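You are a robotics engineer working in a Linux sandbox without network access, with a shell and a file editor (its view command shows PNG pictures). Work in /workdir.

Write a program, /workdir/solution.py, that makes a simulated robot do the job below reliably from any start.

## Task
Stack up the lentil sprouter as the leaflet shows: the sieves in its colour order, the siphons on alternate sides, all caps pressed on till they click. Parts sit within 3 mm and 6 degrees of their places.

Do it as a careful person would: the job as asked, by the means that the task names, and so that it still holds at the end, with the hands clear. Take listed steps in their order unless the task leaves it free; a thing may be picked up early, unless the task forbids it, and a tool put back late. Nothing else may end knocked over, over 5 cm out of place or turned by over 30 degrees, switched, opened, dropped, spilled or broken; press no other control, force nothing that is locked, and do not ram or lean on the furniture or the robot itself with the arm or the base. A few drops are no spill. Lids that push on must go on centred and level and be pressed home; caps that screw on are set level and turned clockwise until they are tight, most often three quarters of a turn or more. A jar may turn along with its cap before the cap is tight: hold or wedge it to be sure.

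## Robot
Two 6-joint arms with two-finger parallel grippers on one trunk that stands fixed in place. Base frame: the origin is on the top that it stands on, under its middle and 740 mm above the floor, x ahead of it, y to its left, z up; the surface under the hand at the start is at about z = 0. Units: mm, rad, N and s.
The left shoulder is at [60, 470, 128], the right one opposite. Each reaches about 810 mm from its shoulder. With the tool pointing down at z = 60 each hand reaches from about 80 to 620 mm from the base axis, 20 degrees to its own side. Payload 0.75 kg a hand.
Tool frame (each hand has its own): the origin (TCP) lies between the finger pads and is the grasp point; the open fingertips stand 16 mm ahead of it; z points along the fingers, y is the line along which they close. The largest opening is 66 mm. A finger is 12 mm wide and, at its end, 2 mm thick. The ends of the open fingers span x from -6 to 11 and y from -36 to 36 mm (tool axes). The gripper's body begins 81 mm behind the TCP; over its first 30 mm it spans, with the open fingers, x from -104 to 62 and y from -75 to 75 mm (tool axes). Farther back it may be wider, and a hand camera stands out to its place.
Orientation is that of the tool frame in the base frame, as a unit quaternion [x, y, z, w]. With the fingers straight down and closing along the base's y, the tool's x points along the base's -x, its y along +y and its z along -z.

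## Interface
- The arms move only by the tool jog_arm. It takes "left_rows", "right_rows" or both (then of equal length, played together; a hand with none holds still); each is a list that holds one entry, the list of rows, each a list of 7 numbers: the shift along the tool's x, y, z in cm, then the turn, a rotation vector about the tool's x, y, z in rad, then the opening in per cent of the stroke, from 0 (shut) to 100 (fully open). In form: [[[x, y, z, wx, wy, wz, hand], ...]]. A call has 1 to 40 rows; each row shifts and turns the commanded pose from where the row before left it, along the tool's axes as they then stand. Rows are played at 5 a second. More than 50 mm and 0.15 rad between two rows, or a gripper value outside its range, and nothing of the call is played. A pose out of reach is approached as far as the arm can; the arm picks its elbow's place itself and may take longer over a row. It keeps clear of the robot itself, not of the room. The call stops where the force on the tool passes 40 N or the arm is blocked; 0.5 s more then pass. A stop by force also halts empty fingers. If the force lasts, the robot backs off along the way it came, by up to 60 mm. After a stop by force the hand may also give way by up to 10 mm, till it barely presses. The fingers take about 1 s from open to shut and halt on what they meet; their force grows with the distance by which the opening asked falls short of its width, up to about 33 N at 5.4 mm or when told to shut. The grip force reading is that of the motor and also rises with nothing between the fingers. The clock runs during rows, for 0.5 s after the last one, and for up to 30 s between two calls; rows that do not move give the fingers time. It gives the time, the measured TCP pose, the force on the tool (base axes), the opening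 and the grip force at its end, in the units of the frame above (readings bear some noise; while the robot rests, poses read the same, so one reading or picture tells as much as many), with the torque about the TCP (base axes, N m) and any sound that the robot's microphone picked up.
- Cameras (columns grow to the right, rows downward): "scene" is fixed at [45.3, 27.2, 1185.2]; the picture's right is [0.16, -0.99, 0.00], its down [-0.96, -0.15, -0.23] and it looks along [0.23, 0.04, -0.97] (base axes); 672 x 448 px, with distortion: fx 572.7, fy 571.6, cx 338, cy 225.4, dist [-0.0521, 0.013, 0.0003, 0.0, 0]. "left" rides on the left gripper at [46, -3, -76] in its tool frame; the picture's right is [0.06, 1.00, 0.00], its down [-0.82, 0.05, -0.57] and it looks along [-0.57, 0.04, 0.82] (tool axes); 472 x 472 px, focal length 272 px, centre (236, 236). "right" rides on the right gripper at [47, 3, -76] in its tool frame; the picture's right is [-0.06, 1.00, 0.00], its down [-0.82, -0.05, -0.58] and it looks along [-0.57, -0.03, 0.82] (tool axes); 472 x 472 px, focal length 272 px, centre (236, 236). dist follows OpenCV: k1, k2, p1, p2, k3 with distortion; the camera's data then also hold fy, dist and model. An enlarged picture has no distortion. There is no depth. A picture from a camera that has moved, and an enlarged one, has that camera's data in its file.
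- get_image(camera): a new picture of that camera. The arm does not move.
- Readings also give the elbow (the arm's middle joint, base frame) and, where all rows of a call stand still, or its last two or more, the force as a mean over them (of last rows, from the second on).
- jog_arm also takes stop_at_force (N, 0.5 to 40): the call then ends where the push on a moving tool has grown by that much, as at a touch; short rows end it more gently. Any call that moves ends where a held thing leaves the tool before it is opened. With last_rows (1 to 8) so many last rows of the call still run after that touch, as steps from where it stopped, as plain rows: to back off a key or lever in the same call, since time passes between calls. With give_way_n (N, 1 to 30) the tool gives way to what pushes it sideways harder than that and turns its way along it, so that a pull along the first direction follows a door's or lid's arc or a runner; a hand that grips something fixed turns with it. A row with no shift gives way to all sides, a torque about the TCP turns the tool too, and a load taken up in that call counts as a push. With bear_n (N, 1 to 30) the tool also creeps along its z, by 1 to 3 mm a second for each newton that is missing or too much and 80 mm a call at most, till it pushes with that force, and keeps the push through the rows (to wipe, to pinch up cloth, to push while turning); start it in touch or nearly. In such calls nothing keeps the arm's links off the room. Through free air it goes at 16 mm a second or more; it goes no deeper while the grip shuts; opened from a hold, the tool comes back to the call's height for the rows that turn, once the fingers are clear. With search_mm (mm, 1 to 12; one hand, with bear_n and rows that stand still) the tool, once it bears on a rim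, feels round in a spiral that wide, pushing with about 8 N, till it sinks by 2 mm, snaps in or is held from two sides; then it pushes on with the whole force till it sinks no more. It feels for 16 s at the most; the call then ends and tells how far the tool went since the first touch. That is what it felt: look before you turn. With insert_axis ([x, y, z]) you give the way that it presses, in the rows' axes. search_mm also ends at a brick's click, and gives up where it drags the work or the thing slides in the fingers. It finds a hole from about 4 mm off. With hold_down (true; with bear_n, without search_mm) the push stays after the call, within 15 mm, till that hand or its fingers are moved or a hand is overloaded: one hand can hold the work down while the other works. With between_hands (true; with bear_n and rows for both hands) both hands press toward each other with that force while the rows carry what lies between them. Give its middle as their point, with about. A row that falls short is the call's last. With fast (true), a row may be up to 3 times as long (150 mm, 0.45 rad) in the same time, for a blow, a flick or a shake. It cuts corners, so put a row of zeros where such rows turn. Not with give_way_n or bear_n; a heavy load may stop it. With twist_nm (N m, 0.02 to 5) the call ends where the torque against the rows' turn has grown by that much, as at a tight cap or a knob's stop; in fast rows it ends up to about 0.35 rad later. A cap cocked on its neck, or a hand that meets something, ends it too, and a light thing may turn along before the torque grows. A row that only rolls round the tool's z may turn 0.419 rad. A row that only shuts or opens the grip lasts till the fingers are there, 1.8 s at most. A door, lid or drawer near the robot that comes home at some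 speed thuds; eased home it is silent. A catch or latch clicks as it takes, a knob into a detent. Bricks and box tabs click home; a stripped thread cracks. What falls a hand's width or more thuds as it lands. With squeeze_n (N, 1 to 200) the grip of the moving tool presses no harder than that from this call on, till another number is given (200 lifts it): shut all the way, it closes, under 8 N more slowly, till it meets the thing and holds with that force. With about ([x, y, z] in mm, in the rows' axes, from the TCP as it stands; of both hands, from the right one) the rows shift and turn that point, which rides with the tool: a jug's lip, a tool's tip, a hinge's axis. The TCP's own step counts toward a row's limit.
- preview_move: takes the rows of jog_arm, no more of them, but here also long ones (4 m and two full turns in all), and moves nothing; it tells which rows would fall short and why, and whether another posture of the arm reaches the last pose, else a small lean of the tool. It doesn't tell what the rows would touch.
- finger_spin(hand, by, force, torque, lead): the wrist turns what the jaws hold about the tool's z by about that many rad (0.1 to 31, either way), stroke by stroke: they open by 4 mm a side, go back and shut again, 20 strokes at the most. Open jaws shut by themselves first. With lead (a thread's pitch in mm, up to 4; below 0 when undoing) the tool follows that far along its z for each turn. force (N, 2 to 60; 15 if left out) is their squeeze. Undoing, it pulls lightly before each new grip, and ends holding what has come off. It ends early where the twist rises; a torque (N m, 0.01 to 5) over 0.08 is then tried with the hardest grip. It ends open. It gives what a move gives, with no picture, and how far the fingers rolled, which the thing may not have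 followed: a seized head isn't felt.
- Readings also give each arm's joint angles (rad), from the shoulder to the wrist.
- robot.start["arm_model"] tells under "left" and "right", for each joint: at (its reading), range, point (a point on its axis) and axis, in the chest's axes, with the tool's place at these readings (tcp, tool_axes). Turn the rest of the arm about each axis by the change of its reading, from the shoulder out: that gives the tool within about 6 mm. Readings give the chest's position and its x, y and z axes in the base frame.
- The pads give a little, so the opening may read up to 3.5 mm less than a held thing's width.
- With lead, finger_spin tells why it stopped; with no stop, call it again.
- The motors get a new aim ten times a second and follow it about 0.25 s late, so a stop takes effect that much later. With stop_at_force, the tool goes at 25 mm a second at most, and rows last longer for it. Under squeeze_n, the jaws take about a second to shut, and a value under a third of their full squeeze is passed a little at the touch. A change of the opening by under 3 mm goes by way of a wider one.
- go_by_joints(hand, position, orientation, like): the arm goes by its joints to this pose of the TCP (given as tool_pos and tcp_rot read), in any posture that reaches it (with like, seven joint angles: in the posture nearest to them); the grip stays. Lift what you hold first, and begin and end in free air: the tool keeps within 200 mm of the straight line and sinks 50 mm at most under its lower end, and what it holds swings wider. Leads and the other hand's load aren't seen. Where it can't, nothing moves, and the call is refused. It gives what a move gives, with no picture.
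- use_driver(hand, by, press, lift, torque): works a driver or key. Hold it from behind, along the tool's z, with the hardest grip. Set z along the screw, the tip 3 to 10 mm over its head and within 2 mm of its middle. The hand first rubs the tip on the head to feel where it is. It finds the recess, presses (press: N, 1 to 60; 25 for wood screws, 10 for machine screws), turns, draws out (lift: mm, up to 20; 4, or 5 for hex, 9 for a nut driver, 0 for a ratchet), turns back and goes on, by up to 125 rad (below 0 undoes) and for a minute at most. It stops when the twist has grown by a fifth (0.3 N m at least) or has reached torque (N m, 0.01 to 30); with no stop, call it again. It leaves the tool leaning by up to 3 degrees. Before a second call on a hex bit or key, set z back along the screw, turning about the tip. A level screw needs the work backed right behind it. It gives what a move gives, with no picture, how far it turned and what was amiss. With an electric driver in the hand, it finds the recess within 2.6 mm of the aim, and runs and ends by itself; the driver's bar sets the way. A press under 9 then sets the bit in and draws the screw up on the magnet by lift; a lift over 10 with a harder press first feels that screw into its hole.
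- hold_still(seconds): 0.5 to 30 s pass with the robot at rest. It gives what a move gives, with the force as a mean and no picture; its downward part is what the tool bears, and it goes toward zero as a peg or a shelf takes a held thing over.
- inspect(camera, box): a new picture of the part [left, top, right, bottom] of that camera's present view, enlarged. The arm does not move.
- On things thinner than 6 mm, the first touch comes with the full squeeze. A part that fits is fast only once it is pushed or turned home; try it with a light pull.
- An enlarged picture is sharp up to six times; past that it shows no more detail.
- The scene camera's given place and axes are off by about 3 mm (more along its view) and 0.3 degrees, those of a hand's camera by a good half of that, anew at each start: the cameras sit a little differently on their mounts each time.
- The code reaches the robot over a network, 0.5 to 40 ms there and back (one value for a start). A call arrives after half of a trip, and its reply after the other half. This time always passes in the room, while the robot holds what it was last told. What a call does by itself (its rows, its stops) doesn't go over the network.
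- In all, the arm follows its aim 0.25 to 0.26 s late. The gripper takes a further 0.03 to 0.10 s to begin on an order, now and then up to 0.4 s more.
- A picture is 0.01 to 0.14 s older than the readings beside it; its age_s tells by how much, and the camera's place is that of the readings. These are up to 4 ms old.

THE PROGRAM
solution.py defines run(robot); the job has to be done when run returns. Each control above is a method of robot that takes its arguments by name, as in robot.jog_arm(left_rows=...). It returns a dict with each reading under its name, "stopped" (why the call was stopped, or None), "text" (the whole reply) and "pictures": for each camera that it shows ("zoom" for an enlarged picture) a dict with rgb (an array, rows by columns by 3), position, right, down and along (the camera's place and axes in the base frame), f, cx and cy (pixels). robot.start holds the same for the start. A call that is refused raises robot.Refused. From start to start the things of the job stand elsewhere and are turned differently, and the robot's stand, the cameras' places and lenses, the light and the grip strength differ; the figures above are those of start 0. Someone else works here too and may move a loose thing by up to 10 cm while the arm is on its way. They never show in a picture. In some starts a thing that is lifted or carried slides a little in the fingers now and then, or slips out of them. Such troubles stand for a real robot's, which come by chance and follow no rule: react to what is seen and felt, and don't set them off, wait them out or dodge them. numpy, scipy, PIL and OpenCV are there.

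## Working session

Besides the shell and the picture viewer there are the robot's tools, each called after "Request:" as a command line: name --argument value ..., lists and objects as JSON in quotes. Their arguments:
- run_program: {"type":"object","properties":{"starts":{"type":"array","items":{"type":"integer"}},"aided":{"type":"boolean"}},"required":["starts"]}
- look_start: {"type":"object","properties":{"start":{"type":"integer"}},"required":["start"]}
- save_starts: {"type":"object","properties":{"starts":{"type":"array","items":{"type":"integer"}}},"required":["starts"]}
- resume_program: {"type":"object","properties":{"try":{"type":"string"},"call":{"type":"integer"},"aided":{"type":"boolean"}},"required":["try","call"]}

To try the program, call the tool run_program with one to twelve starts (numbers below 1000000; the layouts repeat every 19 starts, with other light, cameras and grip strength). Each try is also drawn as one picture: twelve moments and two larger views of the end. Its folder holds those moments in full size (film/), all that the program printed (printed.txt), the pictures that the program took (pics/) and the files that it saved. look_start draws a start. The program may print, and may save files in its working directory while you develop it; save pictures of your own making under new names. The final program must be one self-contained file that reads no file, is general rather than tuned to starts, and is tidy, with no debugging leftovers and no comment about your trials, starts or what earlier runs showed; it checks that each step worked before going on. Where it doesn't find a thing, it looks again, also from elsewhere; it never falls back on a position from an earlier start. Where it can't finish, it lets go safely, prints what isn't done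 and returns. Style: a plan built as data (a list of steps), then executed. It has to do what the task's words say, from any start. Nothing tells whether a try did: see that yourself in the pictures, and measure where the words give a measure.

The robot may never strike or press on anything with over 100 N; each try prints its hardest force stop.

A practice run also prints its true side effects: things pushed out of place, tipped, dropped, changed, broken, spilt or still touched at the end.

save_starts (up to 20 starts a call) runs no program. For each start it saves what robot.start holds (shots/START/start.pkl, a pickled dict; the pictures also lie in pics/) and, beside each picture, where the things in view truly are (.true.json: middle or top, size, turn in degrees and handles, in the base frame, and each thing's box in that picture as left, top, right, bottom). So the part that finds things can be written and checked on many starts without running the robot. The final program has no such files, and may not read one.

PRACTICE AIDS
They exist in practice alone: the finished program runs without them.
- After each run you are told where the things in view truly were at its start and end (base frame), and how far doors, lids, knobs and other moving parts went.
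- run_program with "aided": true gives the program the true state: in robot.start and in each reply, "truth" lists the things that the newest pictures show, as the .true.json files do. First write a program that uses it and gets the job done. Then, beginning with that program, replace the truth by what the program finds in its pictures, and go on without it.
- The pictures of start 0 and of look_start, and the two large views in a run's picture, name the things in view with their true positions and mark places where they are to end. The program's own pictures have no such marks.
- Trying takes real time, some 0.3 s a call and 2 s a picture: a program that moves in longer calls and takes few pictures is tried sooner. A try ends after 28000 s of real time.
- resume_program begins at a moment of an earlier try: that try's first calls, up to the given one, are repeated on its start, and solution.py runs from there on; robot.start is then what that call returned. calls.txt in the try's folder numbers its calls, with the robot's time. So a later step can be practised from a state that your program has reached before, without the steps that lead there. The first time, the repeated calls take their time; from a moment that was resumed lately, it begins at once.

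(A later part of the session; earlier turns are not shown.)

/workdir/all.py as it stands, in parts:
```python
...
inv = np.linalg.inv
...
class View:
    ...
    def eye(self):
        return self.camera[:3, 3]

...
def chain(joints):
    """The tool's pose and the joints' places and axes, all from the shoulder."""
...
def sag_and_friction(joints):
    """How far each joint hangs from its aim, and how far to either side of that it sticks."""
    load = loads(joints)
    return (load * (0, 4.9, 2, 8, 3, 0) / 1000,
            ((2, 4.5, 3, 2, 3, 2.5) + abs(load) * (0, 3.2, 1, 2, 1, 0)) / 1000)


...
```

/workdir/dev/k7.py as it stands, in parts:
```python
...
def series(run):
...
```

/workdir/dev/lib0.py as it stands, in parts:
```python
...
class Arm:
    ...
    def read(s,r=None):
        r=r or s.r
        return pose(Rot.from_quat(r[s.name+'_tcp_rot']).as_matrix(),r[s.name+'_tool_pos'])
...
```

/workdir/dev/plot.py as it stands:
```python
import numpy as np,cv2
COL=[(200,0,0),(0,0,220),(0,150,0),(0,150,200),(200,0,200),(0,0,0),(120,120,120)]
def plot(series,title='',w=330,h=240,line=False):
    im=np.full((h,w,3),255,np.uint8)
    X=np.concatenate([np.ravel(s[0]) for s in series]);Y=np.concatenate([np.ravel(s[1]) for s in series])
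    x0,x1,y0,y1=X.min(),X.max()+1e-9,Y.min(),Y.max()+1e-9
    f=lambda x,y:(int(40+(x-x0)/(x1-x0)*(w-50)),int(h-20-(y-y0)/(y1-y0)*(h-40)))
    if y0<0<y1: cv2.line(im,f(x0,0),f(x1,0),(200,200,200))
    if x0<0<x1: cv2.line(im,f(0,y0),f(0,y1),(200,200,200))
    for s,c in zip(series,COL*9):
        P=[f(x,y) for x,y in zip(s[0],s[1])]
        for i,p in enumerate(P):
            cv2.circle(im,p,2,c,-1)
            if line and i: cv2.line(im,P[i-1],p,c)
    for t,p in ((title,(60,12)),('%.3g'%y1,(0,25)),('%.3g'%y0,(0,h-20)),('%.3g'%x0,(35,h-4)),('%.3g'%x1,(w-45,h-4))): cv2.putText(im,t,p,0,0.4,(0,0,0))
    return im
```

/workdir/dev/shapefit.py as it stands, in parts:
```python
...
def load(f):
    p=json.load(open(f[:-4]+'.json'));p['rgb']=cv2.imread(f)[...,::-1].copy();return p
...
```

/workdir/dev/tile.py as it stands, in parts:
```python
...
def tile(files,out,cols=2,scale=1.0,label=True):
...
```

```bash
cd /workdir && cat dev/play.py dev/rp.py dev/errs.py dev/sum.py dev/tr.sh dev/vw.py dev/ed.py dev/b1.py; ls runs | tail -30; ls runs/018_start1 | head -30; df -h . | tail -1
```

```text
import sys,glob,pickle,json,time
exec(compile(''.join(open(f).read() for f in sorted(glob.glob('/workdir/src/*.py'))),'all.py','exec'))
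open('/workdir/all.py','w').write(''.join(open(f).read() for f in sorted(glob.glob('/workdir/src/*.py'))))
sys.path.insert(0,'dev');from tile import tile
np.set_printoptions(precision=2,suppress=True,linewidth=200)
cv2.setNumThreads(1)
def load_run(run):
    log=pickle.load(open(f'runs/{run}/log.pkl','rb'));files=sorted(glob.glob(f'runs/{run}/pics/*.png'),key=lambda f:int(f.split('/')[-1].split('_')[0]))
    files=[f for f in files if '/000_' not in f];k=0
    for n,kw,r in log:
        for c,p in r['pictures'].items():
            if n=='start': p['file']=f'runs/{run}/pics/000_{c}.png'
            elif k<len(files): p['file']=files[k];assert files[k].endswith(c+'.png'),(files[k],c);k+=1
    return log
def fill(r):
    return {**r,'pictures':{c:{**p,'rgb':cv2.imread(p['file'])[...,::-1].copy()} for c,p in r['pictures'].items()}}
class Replay:
    class Refused(Exception): pass
    def __init__(s,run):
        s.log=load_run(run);s.start=fill(s.log[0][2]);s.k=0
    def __getattr__(s,n):
        if n.startswith('_'): raise AttributeError(n)
        def f(**kw):
            s.k+=1;assert s.log[s.k][0]==n,(s.k,n,s.log[s.k][0]);return fill(s.log[s.k][2])
        return f
def draw(view,items,k=1,im=None,col=(255,0,255)):
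    if im is None: im=cv2.resize(view.rgb[...,::-1].astype(np.uint8),None,fx=k,fy=k,interpolation=cv2.INTER_CUBIC)
    for shape,frame in items:
        for u in view.pixels(contour(view,shape,frame)[0]): cv2.circle(im,tuple(np.round(((u+.5)*k-.5)*16).astype(int)),8,col,-1,cv2.LINE_AA,4)
    return im
# replay harness: replay(run, call, mainfile) runs the program on logged replies from a checkpoint
exec(open('dev/play.py').read())
RESUME=None
exec(open('dev/rec.py').read())
class Stop(BaseException): pass
def replay(runname,call,last=10**9):
    R=Replay(runname);first=0
    class RR(Rec):
        def save(s): pass
        def __getattr__(s,n):
            if not n.startswith('_') and R.k+first>=last: raise Stop
            return Rec.__getattr__(s,n)
    def begin(robot):
        robot=REC[0]=RR(robot);robot.first=call
        if not call: cell,st=Cell(robot),None
        else:
            R.k=call-first;cell,st=Un(open(f'runs/{runname}/ck{call}.pkl','rb')).load()
        globals()['CELL']=cell
        return cell,st
    def checkpoint(cell,state):
        if REC[0].log[-1][0] not in('jog_arm','start'): cell.call('hold_still',seconds=.5)
    globals().update(begin=begin,checkpoint=checkpoint)
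    try: run(R)
    except Stop: pass
    return CELL
import sys,glob,re,numpy as np
np.set_printoptions(precision=2,suppress=True,linewidth=200)
E={};M={}
for d in sorted(glob.glob(f'runs/{sys.argv[1]}*')):
    L=open(d+'/trace.txt').read().splitlines()
    for i,l in enumerate(L):
        if ' STEP ' in l: what=[w for w in('tray','sieve','siphon','lid','funnel','vent') if w in l][0]
        if ' misfit ' in l:
            v=[np.array(x.split(),float) for x in re.findall(r'\[([-\d. e]+)\]',l)[1:]]
            tag='aim' if ' look ' in L[i-1] and ' settle ' in L[i+1] else L[i-1].split()[1]
            if tag in('aim','touch','end','look'):
                M.setdefault((what,tag),[]).append(v[0])
                if len(v)>1: E.setdefault((what,tag),[]).append(v[1])
for k in sorted(M):
    e=np.array(E.get(k,[[0,0,0]]));m=np.array(M[k])
    print(*k,len(e),'err mean',e.mean(0),'sd',e.std(0),'max',abs(e).max(0),*(['| misfit sd',m.std(0),'z',m[:,2].mean().round(1)] if k[1] in('end','touch') else []))
import sys,glob,re
for d in sorted(glob.glob(f'runs/{sys.argv[1]}*'),key=lambda d:int(d.split('start')[1])):
    o=[];last=None
    for l in open(d+'/trace.txt'):
        m=re.match(r'\[(\d+)\] (\w+) ?(.*)',l)
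        if not m:
            if re.match(r'\w+.*:',l) and not l.startswith('Traceback'): o.append('!!'+l.strip()[:100])
            continue
        k,w,rest=m.groups();t=None
        if w=='STEP': t='|'+rest[:2]+re.sub(r'\D','',' '.join(rest.split()[:-2]))
        elif w=='RETRY': t='r'
        elif w in('TROUBLE','GAVE','CRASH'): t=f'[{k}]{w[0]}:'+rest.replace('the ','')[:70] if 'lies otherwise' not in rest else '~'
        elif w in('moved','forget'): t=f'[{k}]{w}:{rest[:4]}'
        elif w in('relay','DONE'): t=w
        elif w=='REPLY' and not rest.startswith('snap') : t=f'[{k}]<{re.sub(r"stopped in row . |None |; the commanded.*","",rest)[:80]}>'
        if t:
            b=re.sub(r'\[\d+\]','',t)
            o.append('"' if b==last and len(b)>2 else t);last=b
    print(d[5:],*o)
#!/bin/bash
# tr.sh run from to [regex]
awk -v a=$2 -v b=$3 '{k=substr($1,2)+0} k>=a&&k<=b' runs/$1/trace.txt | grep -E "${4:-.}" | sed 's/np.float64//; s/  */ /g; s/\[ /[/g' | cut -c1-150
import sys,glob,cv2,numpy as np
sys.path.insert(0,'dev');from tile import tile
# vw.py cols scale height run:pattern ...
ims=[]
for a in sys.argv[4:]:
    r,ps=a.split(':')
    for p in ps.split(','):
        n=''.join(c for c in p if c.isdigit());t=p[len(n):]
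        for f in sorted(glob.glob(f'runs/{r.replace("_","_start")}/v{int(n):04d}_{t}*')):
            im=cv2.imread(f)[:int(sys.argv[3])];k=float(sys.argv[2]);im=cv2.resize(im,None,fx=k,fy=k,interpolation=cv2.INTER_AREA);cv2.putText(im,r+' '+f.split('/')[-1][:-4],(3,14),0,.5,(0,255,255));ims.append(im)
tile(ims,'view/a.jpg',int(sys.argv[1]))
def sub(path, old, new):
    s = open('/workdir/' + path).read()
    assert s.count(old) == 1, (path, s.count(old), old[:60])
    open('/workdir/' + path, 'w').write(s.replace(old, new))
def between(path, start, end, new):
    s = open('/workdir/' + path).read()
    assert s.count(start) == 1, (path, s.count(start), start)
    i = s.index(start); j = s.index(end, i + 1) if end else len(s)
    open('/workdir/' + path, 'w').write(s[:i] + new + s[j:])
exec(open('dev/play.py').read())
from plot import plot
from scipy.ndimage import gaussian_filter as G, maximum_filter
def esf(rgb):
    g=rgb.astype(np.float32).mean(2)
    gy,gx=np.gradient(G(g,1.5));m=np.hypot(gx,gy);m[:8]=m[-8:]=0;m[:,:8]=m[:,-8:]=0
    ys,xs=np.nonzero(m>np.percentile(m,98));n=np.c_[gx[ys,xs],gy[ys,xs]]/m[ys,xs,None];p=np.c_[xs,ys]
    s=np.arange(-6,6.1,.25);L=sample(g,p[:,None]+s[:,None]*n[:,None]);d=np.diff(L,axis=1);c=(d*(s[1:]-.125)).sum(1)/d.sum(1)
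    ok=(abs(c)<.3)&(abs(L[:,0]-L[:,8])<3)&(abs(L[:,-1]-L[:,-9])<3)
    d=d[ok]/d[ok].sum(1)[:,None]*4
    noise=np.median(abs(g-cv2.blur(g,(3,3))))/.6745/.94
    return s[1:]-.125,np.median(d,0),noise
def quick(rgb):
    g=rgb.astype(np.float32).mean(2)
    a,b=(np.hypot(*np.gradient(cv2.GaussianBlur(g,(0,0),s))) for s in(.01,2))
    st=b>np.percentile(b,99)
    return np.percentile(a[st]/b[st],90)
if __name__=='__main__':
  S={'left':[],'right':[],'scene':[]};R=[]
  for d in sorted(glob.glob('shots/*'),key=lambda d:int(d[6:])):
    st=pickle.load(open(d+'/start.pkl','rb'))
    for c in S:
        s,e,n=esf(st['pictures'][c]['rgb'])
        if np.isfinite(e).all(): S[c].append((s,e));R.append((c,int(d[6:]),.399/e.max(),n,quick(st['pictures'][c]['rgb'])))
  tile([plot(S[c],c,500,400,True) for c in S]+[plot([([r[2] for r in R if r[0]==c],[r[k] for r in R if r[0]==c]) for c in S],t,500,400) for k,t in((3,'noise'),(4,'quick'))],'view/a.jpg',3)
  print([(r[0][0],r[1],round(r[2],2)) for r in R if r[2]>1.0])
014_start34
014_start35
015_start0
015_start11
015_start16
015_start32
015_start5
016_start1
016_start11
016_start16
016_start32
016_start5
017_start0
017_start11
017_start12
017_start13
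017_start14
017_start16
017_start2
017_start5
017_start6
018_start1
018_start11
018_start12
018_start14
018_start2
018_start3
018_start4
018_start5
018_start7
calls.txt
ck31.pkl
ck53.pkl
ck81.pkl
film
film.png
log.pkl
pics
printed.txt
solution.py
trace.txt
v0015_l_stock.jpg
v0017_l_stock.jpg
v0019_l_stock.jpg
v0021_l_stock.jpg
v0024_r_stock.jpg
v0026_r_stock.jpg
v0028_r_stock.jpg
v0030_r_stock.jpg
v0033_r_take.jpg
v0035_r_take.jpg
v0040_l_base.jpg
v0042_l_look.jpg
v0045_l_look.jpg
v0049_l_touch.jpg
v0052_l_end.jpg
v0056_l_take.jpg
v0058_l_take.jpg
v0063_r_base.jpg
v0065_l_own.jpg
/dev/vda        252G  4.4G   77G   6% /
```

```bash
cd /workdir && cat dev/mock.py; cat runs/018_start1/trace.txt | tail -70
```

```text
# kinematic mock: checks planning of the whole job without vision
__name__='x';exec(open('dev/p1.py').read())
import traceback
LOG=[]
def trace(*a):
    if a[0] in('route','relay','hand over','TROUBLE','lookouts'): LOG.append(a)
def show(*a): pass
def truth_of(*a): return ''
def follow(s,path,pace=0):
    P=np.array(path)
    if (P<LOWEST-.13).any() or (P>HIGHEST+.1).any(): LOG.append(('LIMIT',s.name,P.min(0),P.max(0)))
    s.joints=path[-1];s.gap=s.gap if s.load else s.opening
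def grip(s,o):
    s.opening=o;s.gap=o if o else sys._getframe(1).f_locals['grasp'].width-1
Arm.follow=follow;Arm.grip=grip;Arm.get_in_step=lambda s:None
Cell.view_from=lambda s,a:None;Cell.track=lambda s,v,t,k:Fit(t[0].frame,1,1,1);Cell.share_in_sight=lambda *a:1;Cell.review=lambda *a:{}
def press(s): s.cell.clicked=True
Fitting.press=press
L=layouts();rng=np.random.default_rng(int(sys.argv[2]) if len(sys.argv)>2 else 0)
for k in eval(sys.argv[1]):
    cell=make(k,L);cell.robot.Refused=KeyError;pan=cell.stack[0];pan.merit=1;t0=time.time()
    if len(sys.argv)>2:
        for a in cell.arms: a.errors[:15]=(rng.normal(size=21)*np.sqrt(np.diag(ARM_DOUBT)))[:15]
    if np.sin(yaw_of(pan.frame))>0: pan.local=pan.local@flat(0,0,0,np.pi)
    for s in PARTS: PARTS[s]=len(cell.all_of(s))
    o=[]
    for step in make_plan(list(zip(['green','orange','blue','yellow','purple'],[1,0,1,0,1]))):
        if not any(t.shape is step.shape for t in cell.loose()): continue
        LOG.clear()
        try: persist(cell,do_step,step)
        except Trouble as e: o.append(f'\n  FAILED {step.what}: {LOG[:6]}');break
        for a in LOG: o.append(f'{step.what[:2]}{a[4][0][0].upper() if a[4] else ""}{a[3]:.0f}' if a[0]=='route' else f'relay{a[1]:.0f}' if a[0]=='relay' else f'HO {a[1]:.1f} {a[2]:.1f} {a[3][0]} {a[3][1][1]/DEG:.0f} {a[3][2][1]/DEG:.0f} {a[3][3]}' if a[0]=='hand over' else ' '.join('%d:%.1f'%x for x in a[1])+';' if a[0]=='lookouts' else str(a))
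    try: persist(cell,withdraw)
    except Trouble as e: o.append(str(e))
    print(k,round(time.time()-t0),*o,flush=True)
[63] base H tray 0.89/1.00
[65] own H green 0.94/0.52
[66] look H green 0.94/0.87 tray 0.83/0.62
[66] misfit [ 1.74 -1.5  53.16 -0.59 -0.39 -0.6 ] 53.8 err [-0.33  0.2   0.58] tilt 0
[69] look H green 0.93/0.83 tray 0.90/0.67
[69] misfit [-0.42 -2.47 40.13  0.34  0.68 -0.05] 40.8 err [-0.32  0.07  0.53] tilt 1
[70] settle [-0.3  -0.23  0.79]
[72] own H green 0.96/0.51
[73] touch H green 0.95/0.59
[73] misfit [ 0.17 -2.54 23.5   0.   -0.04  0.09] 23.5 err [ 0.17  0.06 -0.1 ] tilt 1
[74] settle [0.19 0.47 0.85]
[74] misfit [-0.2  -0.45 10.15  0.09  0.06  0.24] 10.2 err [-0.19 -0.86 -0.45] tilt 1
[75] misfit [ 1.15 -0.47 -0.18 -0.19 -0.09 -0.27] -0.0 err [ 0.14 -0.84  0.22] tilt 0
[76] own H green 0.99/0.33
[77] touch H green 0.92/0.51
[77] misfit [ 0.77  0.22 -0.22 -0.4   0.18 -0.22] 0.1 err [-0.2  -0.12  0.18] tilt 0
[80] end H green 0.96/0.58
[80] misfit [ 0.69 -1.21 -1.15 -0.36  0.38 -0.25] -0.7 err [ 0.75  0.44 -0.74] tilt 0
[81] STEP siphon cap 1 166.3 67
[81] route siphon cap [202.2  141.01  -0.09] 1.4928572471602672 ('left', (0, np.float64(-0.2792526803190927)))
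[84] take H sipho 0.92/1.00
[86] take H sipho 0.94/1.00
[87] settle [0.91 1.57 0.07]
[88] settle [ 0.13 -0.25  1.04]
[89] gap 13.8
[90] lookouts [(-15, np.float64(4.1)), (60, np.float64(4.0))]
[92] base H tray 0.93/1.00
[94] own H sipho 1.00/0.39
[95] look H sipho 0.93/0.76 tray 0.80/0.87
[95] misfit [ 1.31  1.07 33.26  0.76  0.15 -0.19] 33.4 err [ 0.14  0.95 -0.44] tilt 1
[98] look H sipho 0.80/0.62 tray 0.80/0.79
[98] misfit [-1.78 -1.13 25.28 -0.09  0.04 -0.32] 25.3 err [-1.88  1.88 -1.4 ] tilt 1
[99] settle [0.1  0.05 1.22]
[99] misfit [-0.07 -0.06 14.78 -0.08 -0.1  -0.23] 14.8 err [-2.19  1.95 -0.9 ] tilt 1
[100] misfit [ 1.53 -3.36 10.57 -1.32 -0.79  0.1 ] 10.8 err [-1.7   0.85 -1.11] tilt 3
[102] own H sipho 1.00/0.46
[103] touch H sipho 0.92/0.52
[103] misfit [ 3.41 -3.09 12.06  2.37 -0.24  0.05] 12.4 err [ 0.27  0.53 -0.64] tilt 3
[103] misfit [ 3.41 -3.09 12.06  2.37 -0.24  0.05] 12.4 err [ 0.27  0.53 -0.64] tilt 3
[103] RETRY [0. 0. 0.]
[105] own H sipho 1.00/0.56
[106] look H sipho 0.85/0.65 tray 0.79/0.83
[106] misfit [ 4.83 -4.05 29.24  3.61 -0.09 -0.35] 29.7 err [-0.21  0.38  0.54] tilt 3
[109] look H sipho 0.82/0.80 tray 0.82/0.75
[109] misfit [ 1.42 -1.07 26.59  0.12  0.15  0.04] 26.6 err [-1.59 -0.09  0.91] tilt 1
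[110] settle [-0.23  0.22  0.09]
[110] misfit [ 0.26 -0.29 15.9  -0.38 -0.17  0.  ] 16.0 err [-1.8  -0.23  1.22] tilt 1
[111] misfit [-0.75 -3.84  9.72 -1.06 -0.36 -0.14] 9.9 err [-1.85 -0.68  0.04] tilt 12
[113] own H sipho 1.00/0.74
[114] touch H sipho 0.54/0.31
[114] misfit [ 1.93 -2.42  1.25  1.01  0.25 -0.2 ] 1.4 err [ 1.94 -1.59  0.57] tilt 13
[115] press 14 None [-3.4, 6.2, 17.0]
[115] misfit [-0.05 -1.94 -0.21  0.72  0.01  0.05] -0.1 err [-1.08 -1.05 -0.89] tilt 11
[116] REPLY snap None
[116] press 22 snap [-6.2, 8.0, 23.9]
[116] misfit [ 0.91 -4.17 -4.   -0.11 -0.65  0.01] -3.9 err [ 0.77 -4.16 -3.68] tilt 5
[118] TROUBLE the left arm stopped short
[119] route siphon cap [351.76 -26.64  35.82] inf None
[119] TROUBLE no arm can bring the siphon cap to its place
[120] route siphon cap [351.76 -26.64  35.82] inf None
[120] TROUBLE no arm can bring the siphon cap to its place
[121] route siphon cap [351.76 -26.64  35.82] inf None
[121] TROUBLE no arm can bring the siphon cap to its place
[122] route siphon cap [351.76 -26.64  35.82] inf None
[122] TROUBLE no arm can bring the siphon cap to its place
[123] route siphon cap [351.76 -26.64  35.82] inf None
[123] TROUBLE no arm can bring the siphon cap to its place
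[124] route siphon cap [351.76 -26.64  35.82] inf None
[124] TROUBLE no arm can bring the siphon cap to its place
[124] GAVE UP no arm can bring the siphon cap to its place
```

```bash
cd /workdir && cat > dev/lg.py <<'E'
import sys,pickle,numpy as np
np.set_printoptions(precision=2,suppress=True,linewidth=200)
run=sys.argv[1].replace('_','_start');a,b=int(sys.argv[2]),int(sys.argv[3]);h=sys.argv[4]
log=pickle.load(open(f'runs/{run}/log.pkl','rb'))
std=None
for k in range(a,b+1):
    n,kw,r=log[k]
    if h+'_tool_pos' not in r: print(k,n,kw);continue
    rows=kw.get(h+'_rows');s=np.sum(rows[0],0)[:6].round(3) if rows else ''
    extra={x:y for x,y in r.items() if not x.startswith(('left_','right_','chest','text','pictures','truth','time')) and y}
    print(k,n[:3],len(rows[0]) if rows else '',s,{x:y for x,y in kw.items() if 'rows' not in x and x not in('insert_axis','position','orientation')},'pos',r[h+'_tool_pos'],'F',r[h+'_force'],'gap',r[h+'_finger_gap'],extra or '')
E
python3 dev/lg.py 018_1 108 118 left; for s in 2 3 7; do grep -E "press" runs/018_start$s/trace.txt; done
```

```text
108 jog   {} pos [358.5, -7.6, 88.1] F [5.5, -7.5, -2.0] gap 13.8 {"right joints allow a turn about the tool's z of": [2.793, -3.316]}
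109 get_image {'camera': 'right'}
110 jog 5 [-0.76  0.36  1.59 -0.01 -0.01  0.  ] {} pos [357.3, -6.6, 77.4] F [2.5, -2.1, -2.0] gap 13.8 {"left joints allow a turn about the tool's z of": [5.411, -0.524]}
111 jog 9 [-1.4   0.14  2.92 -0.01 -0.02 -0.01] {} pos [356.3, -9.9, 71.2] F [-1.1, 2.7, 12.4] gap 13.8 {"left joints allow a turn about the tool's z of": [5.411, -0.524]}
112 jog 7 [-0.2  -0.3  -0.01  0.01 -0.   -0.  ] {} pos [356.8, -8.0, 62.3] F [1.5, -3.3, 10.0] gap 13.8 {"left joints allow a turn about the tool's z of": [5.411, -0.524]}
113 get_image {'camera': 'left'}
114 get_image {'camera': 'right'}
115 jog 10 [0. 0. 0. 0. 0. 0.] {'bear_n': 14} pos [357.2, -8.2, 61.8] F [-3.4, 6.2, 17.0] gap 13.8 {"left joints allow a turn about the tool's z of": [5.411, -0.524]}
116 jog 10 [0. 0. 0. 0. 0. 0.] {'bear_n': 22} pos [358.0, -10.1, 58.0] F [-6.2, 8.0, 23.9] gap 13.1 {"left joints allow a turn about the tool's z of": [5.411, -0.698], 'heard': 'snap'}
117 jog 5 [0. 0. 0. 0. 0. 0.] {} pos [358.2, -10.4, 57.8] F [-5.7, 9.8, 24.8] gap 13.1 {"left joints allow a turn about the tool's z of": [5.411, -0.698]}
118 jog 3 [0. 0. 0. 0. 0. 0.] {} pos [358.0, -10.3, 58.3] F [2.1, -2.5, 0.2] gap 21.2 {'left hand out of reach, approached as far as the arm can': "row 1 (row 1: the arm can't take that pose from this posture; short by 0.0 mm and 0.052 rad)", "left joints allow a turn about the tool's z of": [5.411, -0.698]}
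[102] press 14 None [-1.9, 4.7, 15.3]
[103] press 22 snap [-3.7, 7.6, 26.3]
[235] press 14 snap [3.2, -4.6, 19.2]
```

```bash
cd /workdir && sed -i "s/not x.startswith((/'joints allow' not in x and not x.startswith((/" dev/lg.py; python3 dev/lg.py 018_2 96 107 left; python3 dev/lg.py 018_2 96 107 right | head -20;  python3 - <<'E'
import pickle
log=pickle.load(open('runs/018_start1/log.pkl','rb'))
for k in(115,116,118): print(log[k][2]['text'][:1500]);print()
E
grep -l press runs/01[5-8]*/trace.txt; grep -h "press" runs/018*/trace.txt
```

```text
96 jog 40 [-20.92  36.03  -5.04  -1.72   0.79   4.2 ] {} pos [304.8, 31.9, 130.1] F [-1.0, -0.6, 4.5] gap 65.7 
97 jog 2 [ 0.61  0.74 -0.21 -0.01  0.02  0.05] {} pos [295.4, 26.9, 125.3] F [0.2, 1.4, 3.7] gap 65.7 
98 get_image {'camera': 'left'}
99 jog   {} pos [295.0, 26.9, 124.6] F [0.7, 1.1, 2.5] gap 65.7 
100 get_image {'camera': 'right'}
101 get_image {'camera': 'left'}
102 jog   {} pos [295.0, 27.0, 124.2] F [0.1, 1.7, 1.9] gap 65.7 
103 jog 39 [ -8.14 -10.18  -0.66   0.17  -1.18  -3.42] {} pos [387.0, 103.1, 189.9] F [-7.2, 6.9, -2.7] gap 65.7 
104 get_image {'camera': 'left'}
105 jog   {} pos [387.2, 102.7, 190.2] F [-6.4, 5.7, -1.9] gap 65.7 
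106 jog   {} pos [387.2, 102.4, 190.4] F [-5.5, 6.5, -1.3] gap 65.7 
107 jog   {} pos [387.4, 102.1, 190.5] F [-5.2, 5.0, -0.3] gap 65.7 
96 jog   {} pos [334.2, -98.7, 90.5] F [1.3, 1.5, -3.4] gap 13.7 
97 jog   {} pos [334.2, -98.6, 90.8] F [2.2, 1.9, -2.6] gap 13.7 
98 get_image {'camera': 'left'}
99 jog 10 [-6.59 -5.12  0.8  -0.    0.04 -0.53] {} pos [393.2, -40.8, 95.7] F [-11.9, -14.5, -2.8] gap 13.7 
100 get_image {'camera': 'right'}
101 get_image {'camera': 'left'}
102 jog 5 [-0.08  0.26  1.5  -0.    0.02  0.  ] {} pos [393.4, -39.9, 85.3] F [2.7, 1.9, 4.4] gap 13.7 
103 jog   {} pos [392.4, -40.1, 82.7] F [-1.7, -3.6, 1.1] gap 13.7 
104 get_image {'camera': 'left'}
105 jog 5 [ 0.18 -0.1   0.9  -0.01  0.    0.  ] {} pos [391.9, -40.5, 75.0] F [2.0, 4.8, 4.8] gap 13.7 
106 jog 5 [-0.05 -0.17 -0.34  0.   -0.    0.01] {} pos [392.0, -41.6, 75.9] F [-10.9, -15.0, -2.8] gap 13.7 
107 jog 5 [-0.06 -0.14 -0.43  0.01 -0.01 -0.01] {} pos [394.4, -40.1, 75.5] F [5.3, 7.9, 3.3] gap 13.7 
time: 237.5
left_tool_pos: [357.2, -8.2, 61.8]
left_tcp_rot: [0.702, -0.68, 0.155, 0.14]
left_force: [-3.4, 6.2, 17.0]
left_mean force: [-1.99, 2.97, 15.17]
left_ft_torque: [0.13, 0.3, -0.03]
left_finger_gap: 13.8
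left_grip_force: 33.2
left_joint angles: [0.937, 0.567, 0.0, 1.361, 0.29, 0.873, 2.389]
left_elbow: [182.6, 299.8, 348.5]
right_tool_pos: [260.5, -42.0, 175.1]
right_tcp_rot: [0.669, -0.614, 0.173, -0.382]
right_force: [0.9, 6.5, -1.7]
right_mean force: [0.89, 5.79, -1.93]
right_ft_torque: [-0.06, -0.08, -0.1]
right_finger_gap: 66.1
right_grip_force: 0.0
right_joint angles: [1.407, 0.122, 0.0, 1.836, -0.963, 0.897, 0.272]
right_elbow: [77.0, -371.7, 419.5]
left joints allow a turn about the tool's z of: [5.411, -0.524]
chest position: [-0.0, 0.0, 127.8]
chest axes: [[1.0, 0.0, 0.0002], [0.0, 1.0, 0.0], [-0.0002, 0.0, 1.0]]

time: 240.0
left_tool_pos: [358.0, -10.1, 58.0]
left_tcp_rot: [0.7, -0.68, 0.164, 0.141]
left_force: [-6.2, 8.0, 23.9]
left_mean force: [-5.62, 8.28, 21.71]
left_ft_torque: [0.36, 0.3, -0.13]
left_finger_gap: 13.1
left_grip_force: 32.9
left_joint angles: [0.937, 0.569, 0.0, 1.375, 0.3, 0.838, 2.375]
left_elbow: [185.9, 300.9, 349.9]
right_tool_pos: [260.4, -42.1, 175.5]
right_tcp_rot: [0.669, -0.614, 0.172, -0.382]
right_force: [0.5, 5.8, -2.6]
right_mean force: [0.79, 5.29, -1.53]
right_ft_torque: [-0.06, -0.03, -0.1]
right_finger_gap: 66.1
right_grip_force: 0.1
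right_joint angles: [1.407, 0.122, 0.0, 1.836, -0.963, 0.897, 0.272]
right_elbow: [76.4, -374.7, 418.0]
left joints allow a turn about the tool's z of: [5.411, -0.698]
chest position: [-0.0, 0.0, 127.8]
chest axes: [[1.0, 0.0, 0.0002], [0.0, 1.0, 0.0], [-0.0002, 0.0, 1.0]]
heard: snap

time: 243.3
left_tool_pos: [358.0, -10.3, 58.3]
left_tcp_rot: [0.701, -0.679, 0.165, 0.142]
left_force: [2.1, -2.5, 0.2]
left_mean force: [1.73, -2.07, 1.53]
left_ft_torque: [0.11, 0.19, -0.02]
left_finger_gap: 21.2
left_grip_force: 0.0
left_joint angles: [0.937, 0.567, 0.0, 1.377, 0.302, 0.836, 2.375]
left_elbow: [185.9, 300.9, 349.9]
left hand out of reach, approached as far as the arm can: row 1 (row 1: the arm can't take that pose from this posture; short by 0.0 mm and 0.052 rad)
right_tool_pos: [260.3, -42.1, 176.0]
right_tcp_rot: [0.669, -0.614, 0.172, -0.382]
right_force: [0.7, 4.4, -1.9]
right_mean force: [0.81, 4.78, -1.79]
right_ft_torque: [-0.07, -0.03, -0.1]
right_finger_gap: 66.1
right_grip_force: 0.1
right_joint angles: [1.408, 0.12, 0.0, 1.836, -0.963, 0.897, 0.272]
right_elbow: [75.7, -376.8, 419.6]
left joints allow a turn about the tool's z of: [5.411, -0.698]
chest position: [-0.0, 0.0, 127.8]
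chest axes: [[1.0, 0.0, 0.0], [0.0, 1.0, 0.0], [0.0, 0.0, 1.0]]

runs/015_start0/trace.txt
runs/015_start11/trace.txt
runs/015_start16/trace.txt
runs/015_start32/trace.txt
runs/015_start5/trace.txt
runs/016_start1/trace.txt
runs/016_start11/trace.txt
runs/016_start16/trace.txt
runs/016_start32/trace.txt
runs/016_start5/trace.txt
runs/017_start0/trace.txt
runs/017_start13/trace.txt
runs/017_start16/trace.txt
runs/017_start2/trace.txt
runs/017_start5/trace.txt
runs/017_start6/trace.txt
runs/018_start1/trace.txt
runs/018_start12/trace.txt
runs/018_start14/trace.txt
runs/018_start3/trace.txt
runs/018_start4/trace.txt
runs/018_start7/trace.txt
[115] press 14 None [-3.4, 6.2, 17.0]
[116] press 22 snap [-6.2, 8.0, 23.9]
[103] press 14 snap [1.6, -1.8, 18.4]
[198] press 14 snap [2.3, -5.3, 16.8]
[102] press 14 None [-1.9, 4.7, 15.3]
[103] press 22 snap [-3.7, 7.6, 26.3]
[152] press 14 snap [-1.3, 2.9, 18.8]
[228] press 14 snap [1.6, -4.9, 16.6]
[235] press 14 snap [3.2, -4.6, 19.2]
```

```bash
cd /workdir && for s in 12 14 3 4 7; do grep -H press runs/018_start$s/trace.txt; done; python3 dev/lg.py 018_3 97 107 left | grep -v get_im; python3 dev/lg.py 018_3 97 107 right| grep -v get_im;  python3 dev/lg.py 018_7 230 239 right| grep -v get_im; python3 dev/lg.py 018_7 230 239 left| grep -v get_im
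```

```text
runs/018_start12/trace.txt:[103] press 14 snap [1.6, -1.8, 18.4]
runs/018_start14/trace.txt:[198] press 14 snap [2.3, -5.3, 16.8]
runs/018_start3/trace.txt:[102] press 14 None [-1.9, 4.7, 15.3]
runs/018_start3/trace.txt:[103] press 22 snap [-3.7, 7.6, 26.3]
runs/018_start4/trace.txt:[152] press 14 snap [-1.3, 2.9, 18.8]
runs/018_start4/trace.txt:[228] press 14 snap [1.6, -4.9, 16.6]
runs/018_start7/trace.txt:[235] press 14 snap [3.2, -4.6, 19.2]
98 jog 5 [-0.92  0.24  2.64 -0.03 -0.03 -0.01] {} pos [392.8, 28.6, 79.6] F [1.1, -0.5, 3.8] gap 13.6 
99 jog 9 [-0.66 -0.18  1.62  0.   -0.   -0.  ] {} pos [393.3, 28.2, 64.3] F [1.9, 0.1, 6.1] gap 13.5 
102 jog 10 [0. 0. 0. 0. 0. 0.] {'bear_n': 14} pos [394.0, 28.1, 61.3] F [-1.9, 4.7, 15.3] gap 13.5 
103 jog 10 [0. 0. 0. 0. 0. 0.] {'bear_n': 22} pos [394.4, 25.9, 57.8] F [-3.7, 7.6, 26.3] gap 13.6 {'heard': 'snap'}
104 jog 5 [0. 0. 0. 0. 0. 0.] {} pos [394.6, 25.8, 57.8] F [-3.2, 7.6, 24.2] gap 13.6 
105 jog 3 [0. 0. 0. 0. 0. 0.] {} pos [395.1, 26.0, 58.4] F [2.7, -1.7, 1.4] gap 21.1 
106 jog 6 [ 1.95 -0.2  -4.88  0.02  0.02  0.01] {} pos [393.7, 28.7, 67.6] F [-1.9, 2.0, -3.8] gap 21.1 
107 go_   {'hand': 'left'} pos [394.0, 28.6, 68.8] F [-2.7, 3.4, -1.6] gap 21.1 
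98 jog   {} pos [392.5, -34.5, 189.5] F [-9.0, -8.3, -3.7] gap 65.8 
99 jog   {} pos [392.6, -34.2, 190.0] F [-7.1, -6.6, -2.3] gap 65.8 
102 jog   {'bear_n': 14} pos [392.9, -34.1, 190.2] F [-6.0, -5.4, -1.7] gap 65.8 
103 jog   {'bear_n': 22} pos [393.1, -33.9, 190.2] F [-4.9, -5.1, -1.1] gap 65.8 {'heard': 'snap'}
104 jog   {} pos [393.5, -34.0, 190.2] F [-4.6, -4.0, -0.6] gap 65.8 
105 jog   {} pos [393.7, -33.9, 190.1] F [-3.4, -3.8, -0.6] gap 65.8 
106 jog   {} pos [393.8, -33.8, 190.0] F [-2.7, -2.4, -0.7] gap 65.8 
107 go_   {'hand': 'left'} pos [393.9, -33.8, 189.8] F [-3.4, -2.3, -0.4] gap 65.8 
230 jog   {} pos [416.7, -116.9, 202.3] F [-5.8, -2.6, -1.6] gap 65.9 
231 jog   {} pos [417.0, -116.8, 202.4] F [-5.5, -2.5, -0.8] gap 65.9 
232 jog   {} pos [417.1, -116.8, 202.5] F [-5.2, -1.8, -0.6] gap 65.9 
235 jog   {'bear_n': 14} pos [417.3, -116.9, 202.6] F [-4.1, -2.8, 0.0] gap 65.9 {'heard': 'snap'}
236 jog   {} pos [417.4, -116.9, 202.6] F [-4.3, -1.3, -0.6] gap 65.9 
237 jog   {} pos [417.5, -116.9, 202.6] F [-3.1, -2.1, -0.8] gap 65.9 
238 jog   {} pos [417.6, -116.9, 202.5] F [-2.4, -0.7, 0.6] gap 65.9 
239 jog   {} pos [417.7, -116.9, 202.4] F [-3.3, -2.0, 0.2] gap 65.9 
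230 jog 5 [ 0.23  0.13 -2.4  -0.02 -0.04  0.  ] {} pos [393.8, 43.3, 109.9] F [3.6, -5.3, -2.6] gap 13.9 
231 jog 10 [-0.24 -0.02  1.73 -0.    0.   -0.01] {} pos [394.0, 42.8, 97.4] F [14.7, -18.7, 3.9] gap 13.9 
232 jog 5 [-0.22  0.15  1.96  0.02  0.03 -0.  ] {} pos [394.4, 42.4, 95.4] F [2.3, -3.4, 7.0] gap 13.9 
235 jog 10 [0. 0. 0. 0. 0. 0.] {'bear_n': 14} pos [394.7, 42.0, 95.1] F [3.2, -4.6, 19.2] gap 13.9 {'heard': 'snap'}
236 jog 5 [0. 0. 0. 0. 0. 0.] {} pos [394.7, 41.9, 95.1] F [4.3, -3.6, 18.7] gap 13.9 
237 jog 3 [0. 0. 0. 0. 0. 0.] {} pos [395.5, 41.4, 91.9] F [3.7, -3.9, 12.6] gap 21.8 
238 jog 7 [ 0.23 -0.   -2.42  0.01  0.02  0.01] {} pos [394.8, 42.4, 106.4] F [-13.1, 17.3, -5.2] gap 21.8 
239 jog 9 [ 0.26 -0.12 -0.6   0.02  0.03  0.01] {} pos [395.3, 42.7, 111.5] F [-11.6, 15.0, -4.1] gap 21.8 
```

```bash
cd /workdir && cat dev/stiff.py | head -40; echo ----; cat dev/k7.py; echo ---; cat dev/k9.py
```

```text
import sys;sys.path.insert(0,'dev')
from lib0 import *
for run,sel in (('009_start0',None),('008_start10',1),('008_start0',1),('007_start3',1)):
  Lg=[l for l in pickle.load(open(f'runs/{run}/log.pkl','rb')) if isinstance(l,tuple) and l[0][:1]=='j']
  if sel: Lg=Lg[156:]
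  for mode in ('pinv6','inv3','wrist3'):
    X=[];Y=[]
    for tag,h,cmd,r in Lg:
        q=qread(h,r);T,J,P,A=fk(h,q,True);Jp=J[:3]/1000
        if mode=='wrist3': Jp=np.cross(A,P[4]-P).T/1000
        if mode!='pinv6': Jp[:,3:]=0
        X.append(np.linalg.pinv(Jp.T)*(q-ik(h,cmd)));Y.append(r[h+'_force'])
    X=np.array(X);Y=np.array(Y);X=(X[3:]-X[:-3]).reshape(-1,6);Y=(Y[3:]-Y[:-3]).ravel()
    c=np.linalg.lstsq(X,Y,rcond=None)[0];print(run,mode,c,Y.std().round(2),(Y-X@c).std().round(2))
----
exec(open('dev/play.py').read())
def series(run):
    L=pickle.load(open(f'runs/{run}/log.pkl','rb'));out=[]
    for name,side in(('left',1),('right',-1)):
        sh=np.array([60,470*side,128.]);aim=None;told=lambda T:unchain(shifted(T,-sh));prev=None
        for k,(n,kw,r) in enumerate(L):
            if name+'_tool_pos' not in r: continue
            q=told(pose(r[name+'_tool_pos'],Rotation.from_quat(r[name+'_tcp_rot']).as_matrix()))
            if n=='go_by_joints' and kw['hand']==name: aim=pose(kw['position'],Rotation.from_quat(kw['orientation']).as_matrix())
            elif n=='jog_arm' and name+'_rows' in kw and aim is not None:
                A=[told(aim)]
                for row in kw[name+'_rows'][0]: aim=aim@pose(10*np.array(row[:3]),rot(row[3:6]));A.append(told(aim))
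                if len(kw)>1 or r['stopped']: aim=None
                else: out.append(dict(run=run,arm=name,k=k,A=np.array(A),q0=prev,q=q,load=loads(q),gap=r[name+'_finger_gap']))
            prev=q
    return out
if __name__=='__main__':
  np.set_printoptions(precision=1)
  S=series(sys.argv[1])
  for d in S:
    if d['arm']==sys.argv[2] and int(sys.argv[3])<=d['k']<=int(sys.argv[4]):
        sag,fr=sag_and_friction(d['q']);print(d['k'],'dA',(d['A'][-1]-d['A'][0])*1e3,'dq',(d['q']-d['q0'])*1e3,'lead',(d['A'][-1]-d['q']+sag)*1e3,'fr',fr[1:3]*1e3)
---
exec(open('dev/play.py').read())
def series(run,H):
    L=pickle.load(open(f'runs/{run}/log.pkl','rb'));out=[]
    for name,side in(('left',1),('right',-1)):
        sh=np.array([60,470*side,128.]);aim=None;told=lambda T:unchain(shifted(T,-sh));prev=None
        for k,(n,kw,r) in enumerate(L):
            if name+'_tool_pos' not in r: continue
            M=pose(r[name+'_tool_pos'],Rotation.from_quat(r[name+'_tcp_rot']).as_matrix());q=told(M)
            if n=='go_by_joints' and kw['hand']==name: aim=pose(kw['position'],Rotation.from_quat(kw['orientation']).as_matrix())
            elif n=='go_by_joints':
                if H&2 and aim is not None: aim=M
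            elif n=='jog_arm' and name+'_rows' in kw and aim is not None:
                A=[told(aim)]
                for row in kw[name+'_rows'][0]: aim=aim@pose(10*np.array(row[:3]),rot(row[3:6]));A.append(told(aim))
                if len(kw)>1 or r['stopped']: aim=M if H&4 else None
                else: out.append(dict(run=run,arm=name,k=k,A=np.array(A),q0=prev,q=q,load=loads(q),gap=r[name+'_finger_gap']))
            elif n=='jog_arm' and aim is not None and r['stopped'] and H&1: aim=M
            prev=q
    return out
if __name__=='__main__':
 for r in sorted(glob.glob('runs/'+sys.argv[1]+'*')):
  o=[]
  for H in (0,1,2,3):
    e=[]
    for d in series(r[5:],H):
        sag,fr=sag_and_friction(d['q']);dq=d['q']-d['q0'];s=np.sign(d['A'][-1]-d['A'][-4])
        if abs(dq[1])>.02 and s[1]*dq[1]>0: e.append((d['A'][-1]-d['q']+sag-s*fr)[1]*1e3)
    o.append('%5.1f/%4.1f'%(np.median(e),np.mean(np.abs(e))))
  print(r,*o)
```

```bash
cd /workdir && cat > dev/k10.py <<'E'
__name__='x';exec(open('dev/k7.py').read())
from plot import plot
X=[];Y=[]
for r in sorted(glob.glob('runs/018*')):
    L=pickle.load(open(r+'/log.pkl','rb'))
    for d in series(r[5:]):
        rep=L[d['k']][2];tool,places,axes=chain(d['q'])
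        J=np.vstack([np.cross(axes,tool[:3,3]-places).T/1000,axes.T])
        tau=J.T@np.r_[rep[d['arm']+'_force'],rep[d['arm']+'_ft_torque']]
        X.append((d['A'][-1]-d['q']+sag_and_friction(d['q'])[0])*1e3);Y.append(-tau)
X=np.array(X);Y=np.array(Y)
for j in range(6):
    ok=abs(X[:,j])<60;c=np.polyfit(X[ok,j],Y[ok,j],1);print(j,c*(1e3,1),(Y[ok,j]-np.polyval(c,X[ok,j])).std(),Y[ok,j].std())
tile([plot([(X[:,j],Y[:,j])],str(j),450,350) for j in range(6)],'view/a.jpg',3)
E
OMP_NUM_THREADS=1 python3 dev/k10.py
```

```text
0 [33.66  0.01] 0.5359726148342785 0.5445991001688238
1 [49.59  0.11] 1.8758547147998912 2.0606207068035616
2 [236.73  -0.1 ] 1.9790606394246744 2.7610866083666044
3 [5.94 0.  ] 0.2165489337920556 0.21743670484130767
4 [-7.52  0.01] 1.7942152083294924 1.7946746363691515
5 [ 1.6 -0. ] 0.030686316223439904 0.03151947982513895
```

View /workdir/view/a.jpg

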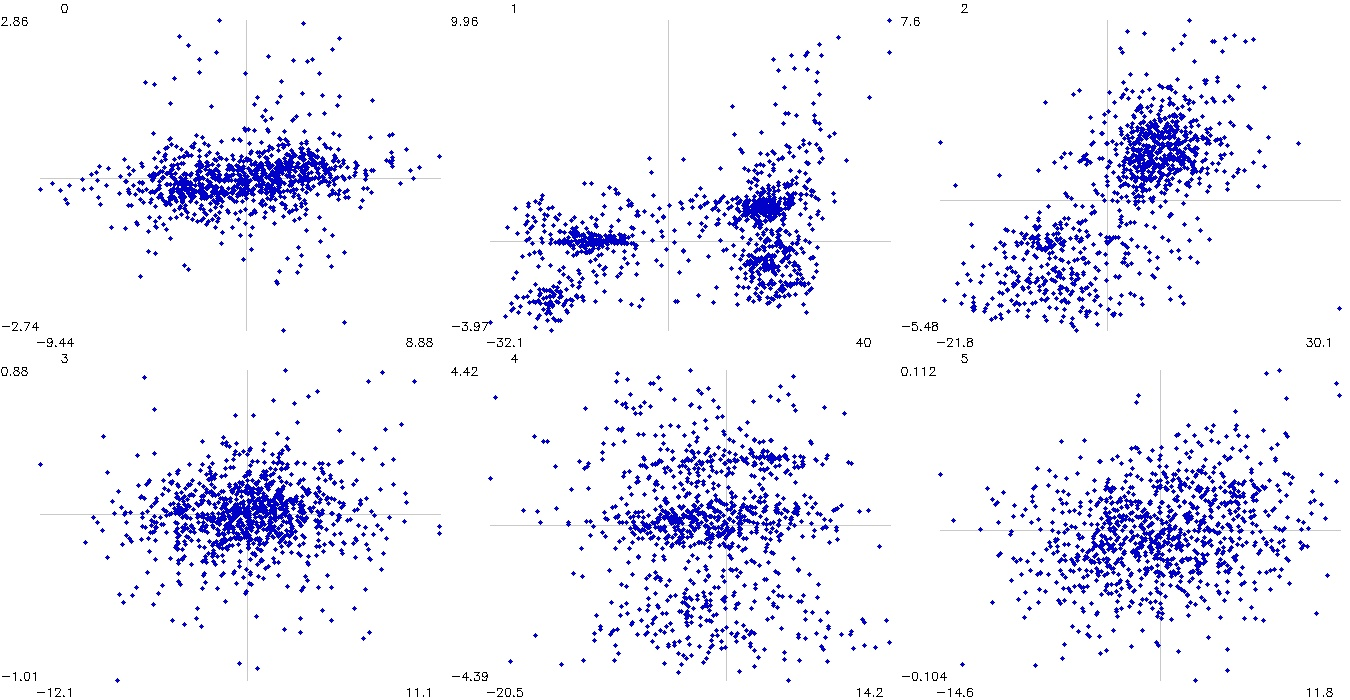

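```bash
cd /workdir && OMP_NUM_THREADS=1 python3 dev/stiff.py; cat > dev/k11.py <<'E'
__name__='x';exec(open('dev/k7.py').read())
D=[]
for r in sorted(glob.glob('runs/018*')):
    L=pickle.load(open(r+'/log.pkl','rb'))
    for d in series(r[5:]):
        rep=L[d['k']][2];D.append((d,np.r_[rep[d['arm']+'_force'],rep[d['arm']+'_ft_torque']]))
for mode in('tcp3','wrist3','pinv6','full','damp'):
    X=[];Y=[]
    for d,w in D:
        tool,places,axes=chain(d['q']);lead=d['A'][-1]-d['q']
        J=np.vstack([np.cross(axes,(places[4] if mode=='wrist3' else tool[:3,3])-places).T/1000,axes.T])
        if mode in('tcp3','wrist3'): J[:,3:]=0
        M=np.linalg.inv(J.T)[:3] if mode=='full' else (np.linalg.inv(J@J.T+.05**2*np.eye(6))@J)[:3] if mode=='damp' else np.linalg.pinv(J[:3].T)
        X.append(np.c_[-M*lead,-M*d['load']]);Y.append(w[:3])
    X=np.vstack(X);Y=np.ravel(Y);c=np.linalg.lstsq(X,Y,rcond=None)[0];print(mode,c,Y.std(),(Y-X@c).std())
E
OMP_NUM_THREADS=1 python3 dev/k11.py
```

```text
009_start0 pinv6 [ 34.58  86.68 269.73  25.37 278.1    0.  ] 5.08 4.53
009_start0 inv3 [ 29.27 103.16  73.47   0.     0.     0.  ] 5.08 4.77
009_start0 wrist3 [ 29.94 112.91  46.6    0.     0.     0.  ] 5.08 4.61
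008_start10 pinv6 [ 72.46  73.03 265.05  67.2  120.96  -0.  ] 2.42 2.02
008_start10 inv3 [ 35.95  48.51 113.59   0.     0.     0.  ] 2.42 2.19
008_start10 wrist3 [ 49.22  72.83 118.08   0.     0.     0.  ] 2.42 2.07
008_start0 pinv6 [ 36.05  71.96 250.16  70.59 102.47  -0.  ] 2.43 2.13
008_start0 inv3 [ 19.14  48.68 116.99   0.     0.     0.  ] 2.43 2.23
008_start0 wrist3 [ 26.99  79.11 104.63   0.     0.     0.  ] 2.43 2.17
007_start3 pinv6 [-13.37 -13.21  -9.69   8.35  22.1    0.  ] 2.97 2.9
007_start3 inv3 [  1.88 -45.4   -0.88   0.     0.     0.  ] 2.97 2.91
007_start3 wrist3 [   2.81 -143.03   31.16    0.      0.      0.  ] 2.97 2.67
tcp3 [ 36.18  78.86 132.92  -0.     0.     0.     0.     0.4    0.3    0.     0.     0.  ] 5.9594806307949995 4.228698857658971
wrist3 [38.38 65.02 73.55 -0.    0.    0.    0.    0.34  0.19  0.    0.    0.  ] 5.9594806307949995 4.150836776393493
pinv6 [ 55.3  104.49 423.17  32.72 243.    -0.     0.     0.45   0.81  -1.72   1.09   0.  ] 5.9594806307949995 3.7923565058999773
full [  45.09   64.4   105.44   -1.64 -133.02   -3.74    0.      0.36    0.29   -0.1    -0.49    0.  ] 5.9594806307949995 3.9043387557205107
damp [  47.97   80.63  133.34   -7.15 -117.61   -6.13    0.      0.42    0.33   -0.1    -0.27    0.  ] 5.9594806307949995 3.7932629324114777
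```

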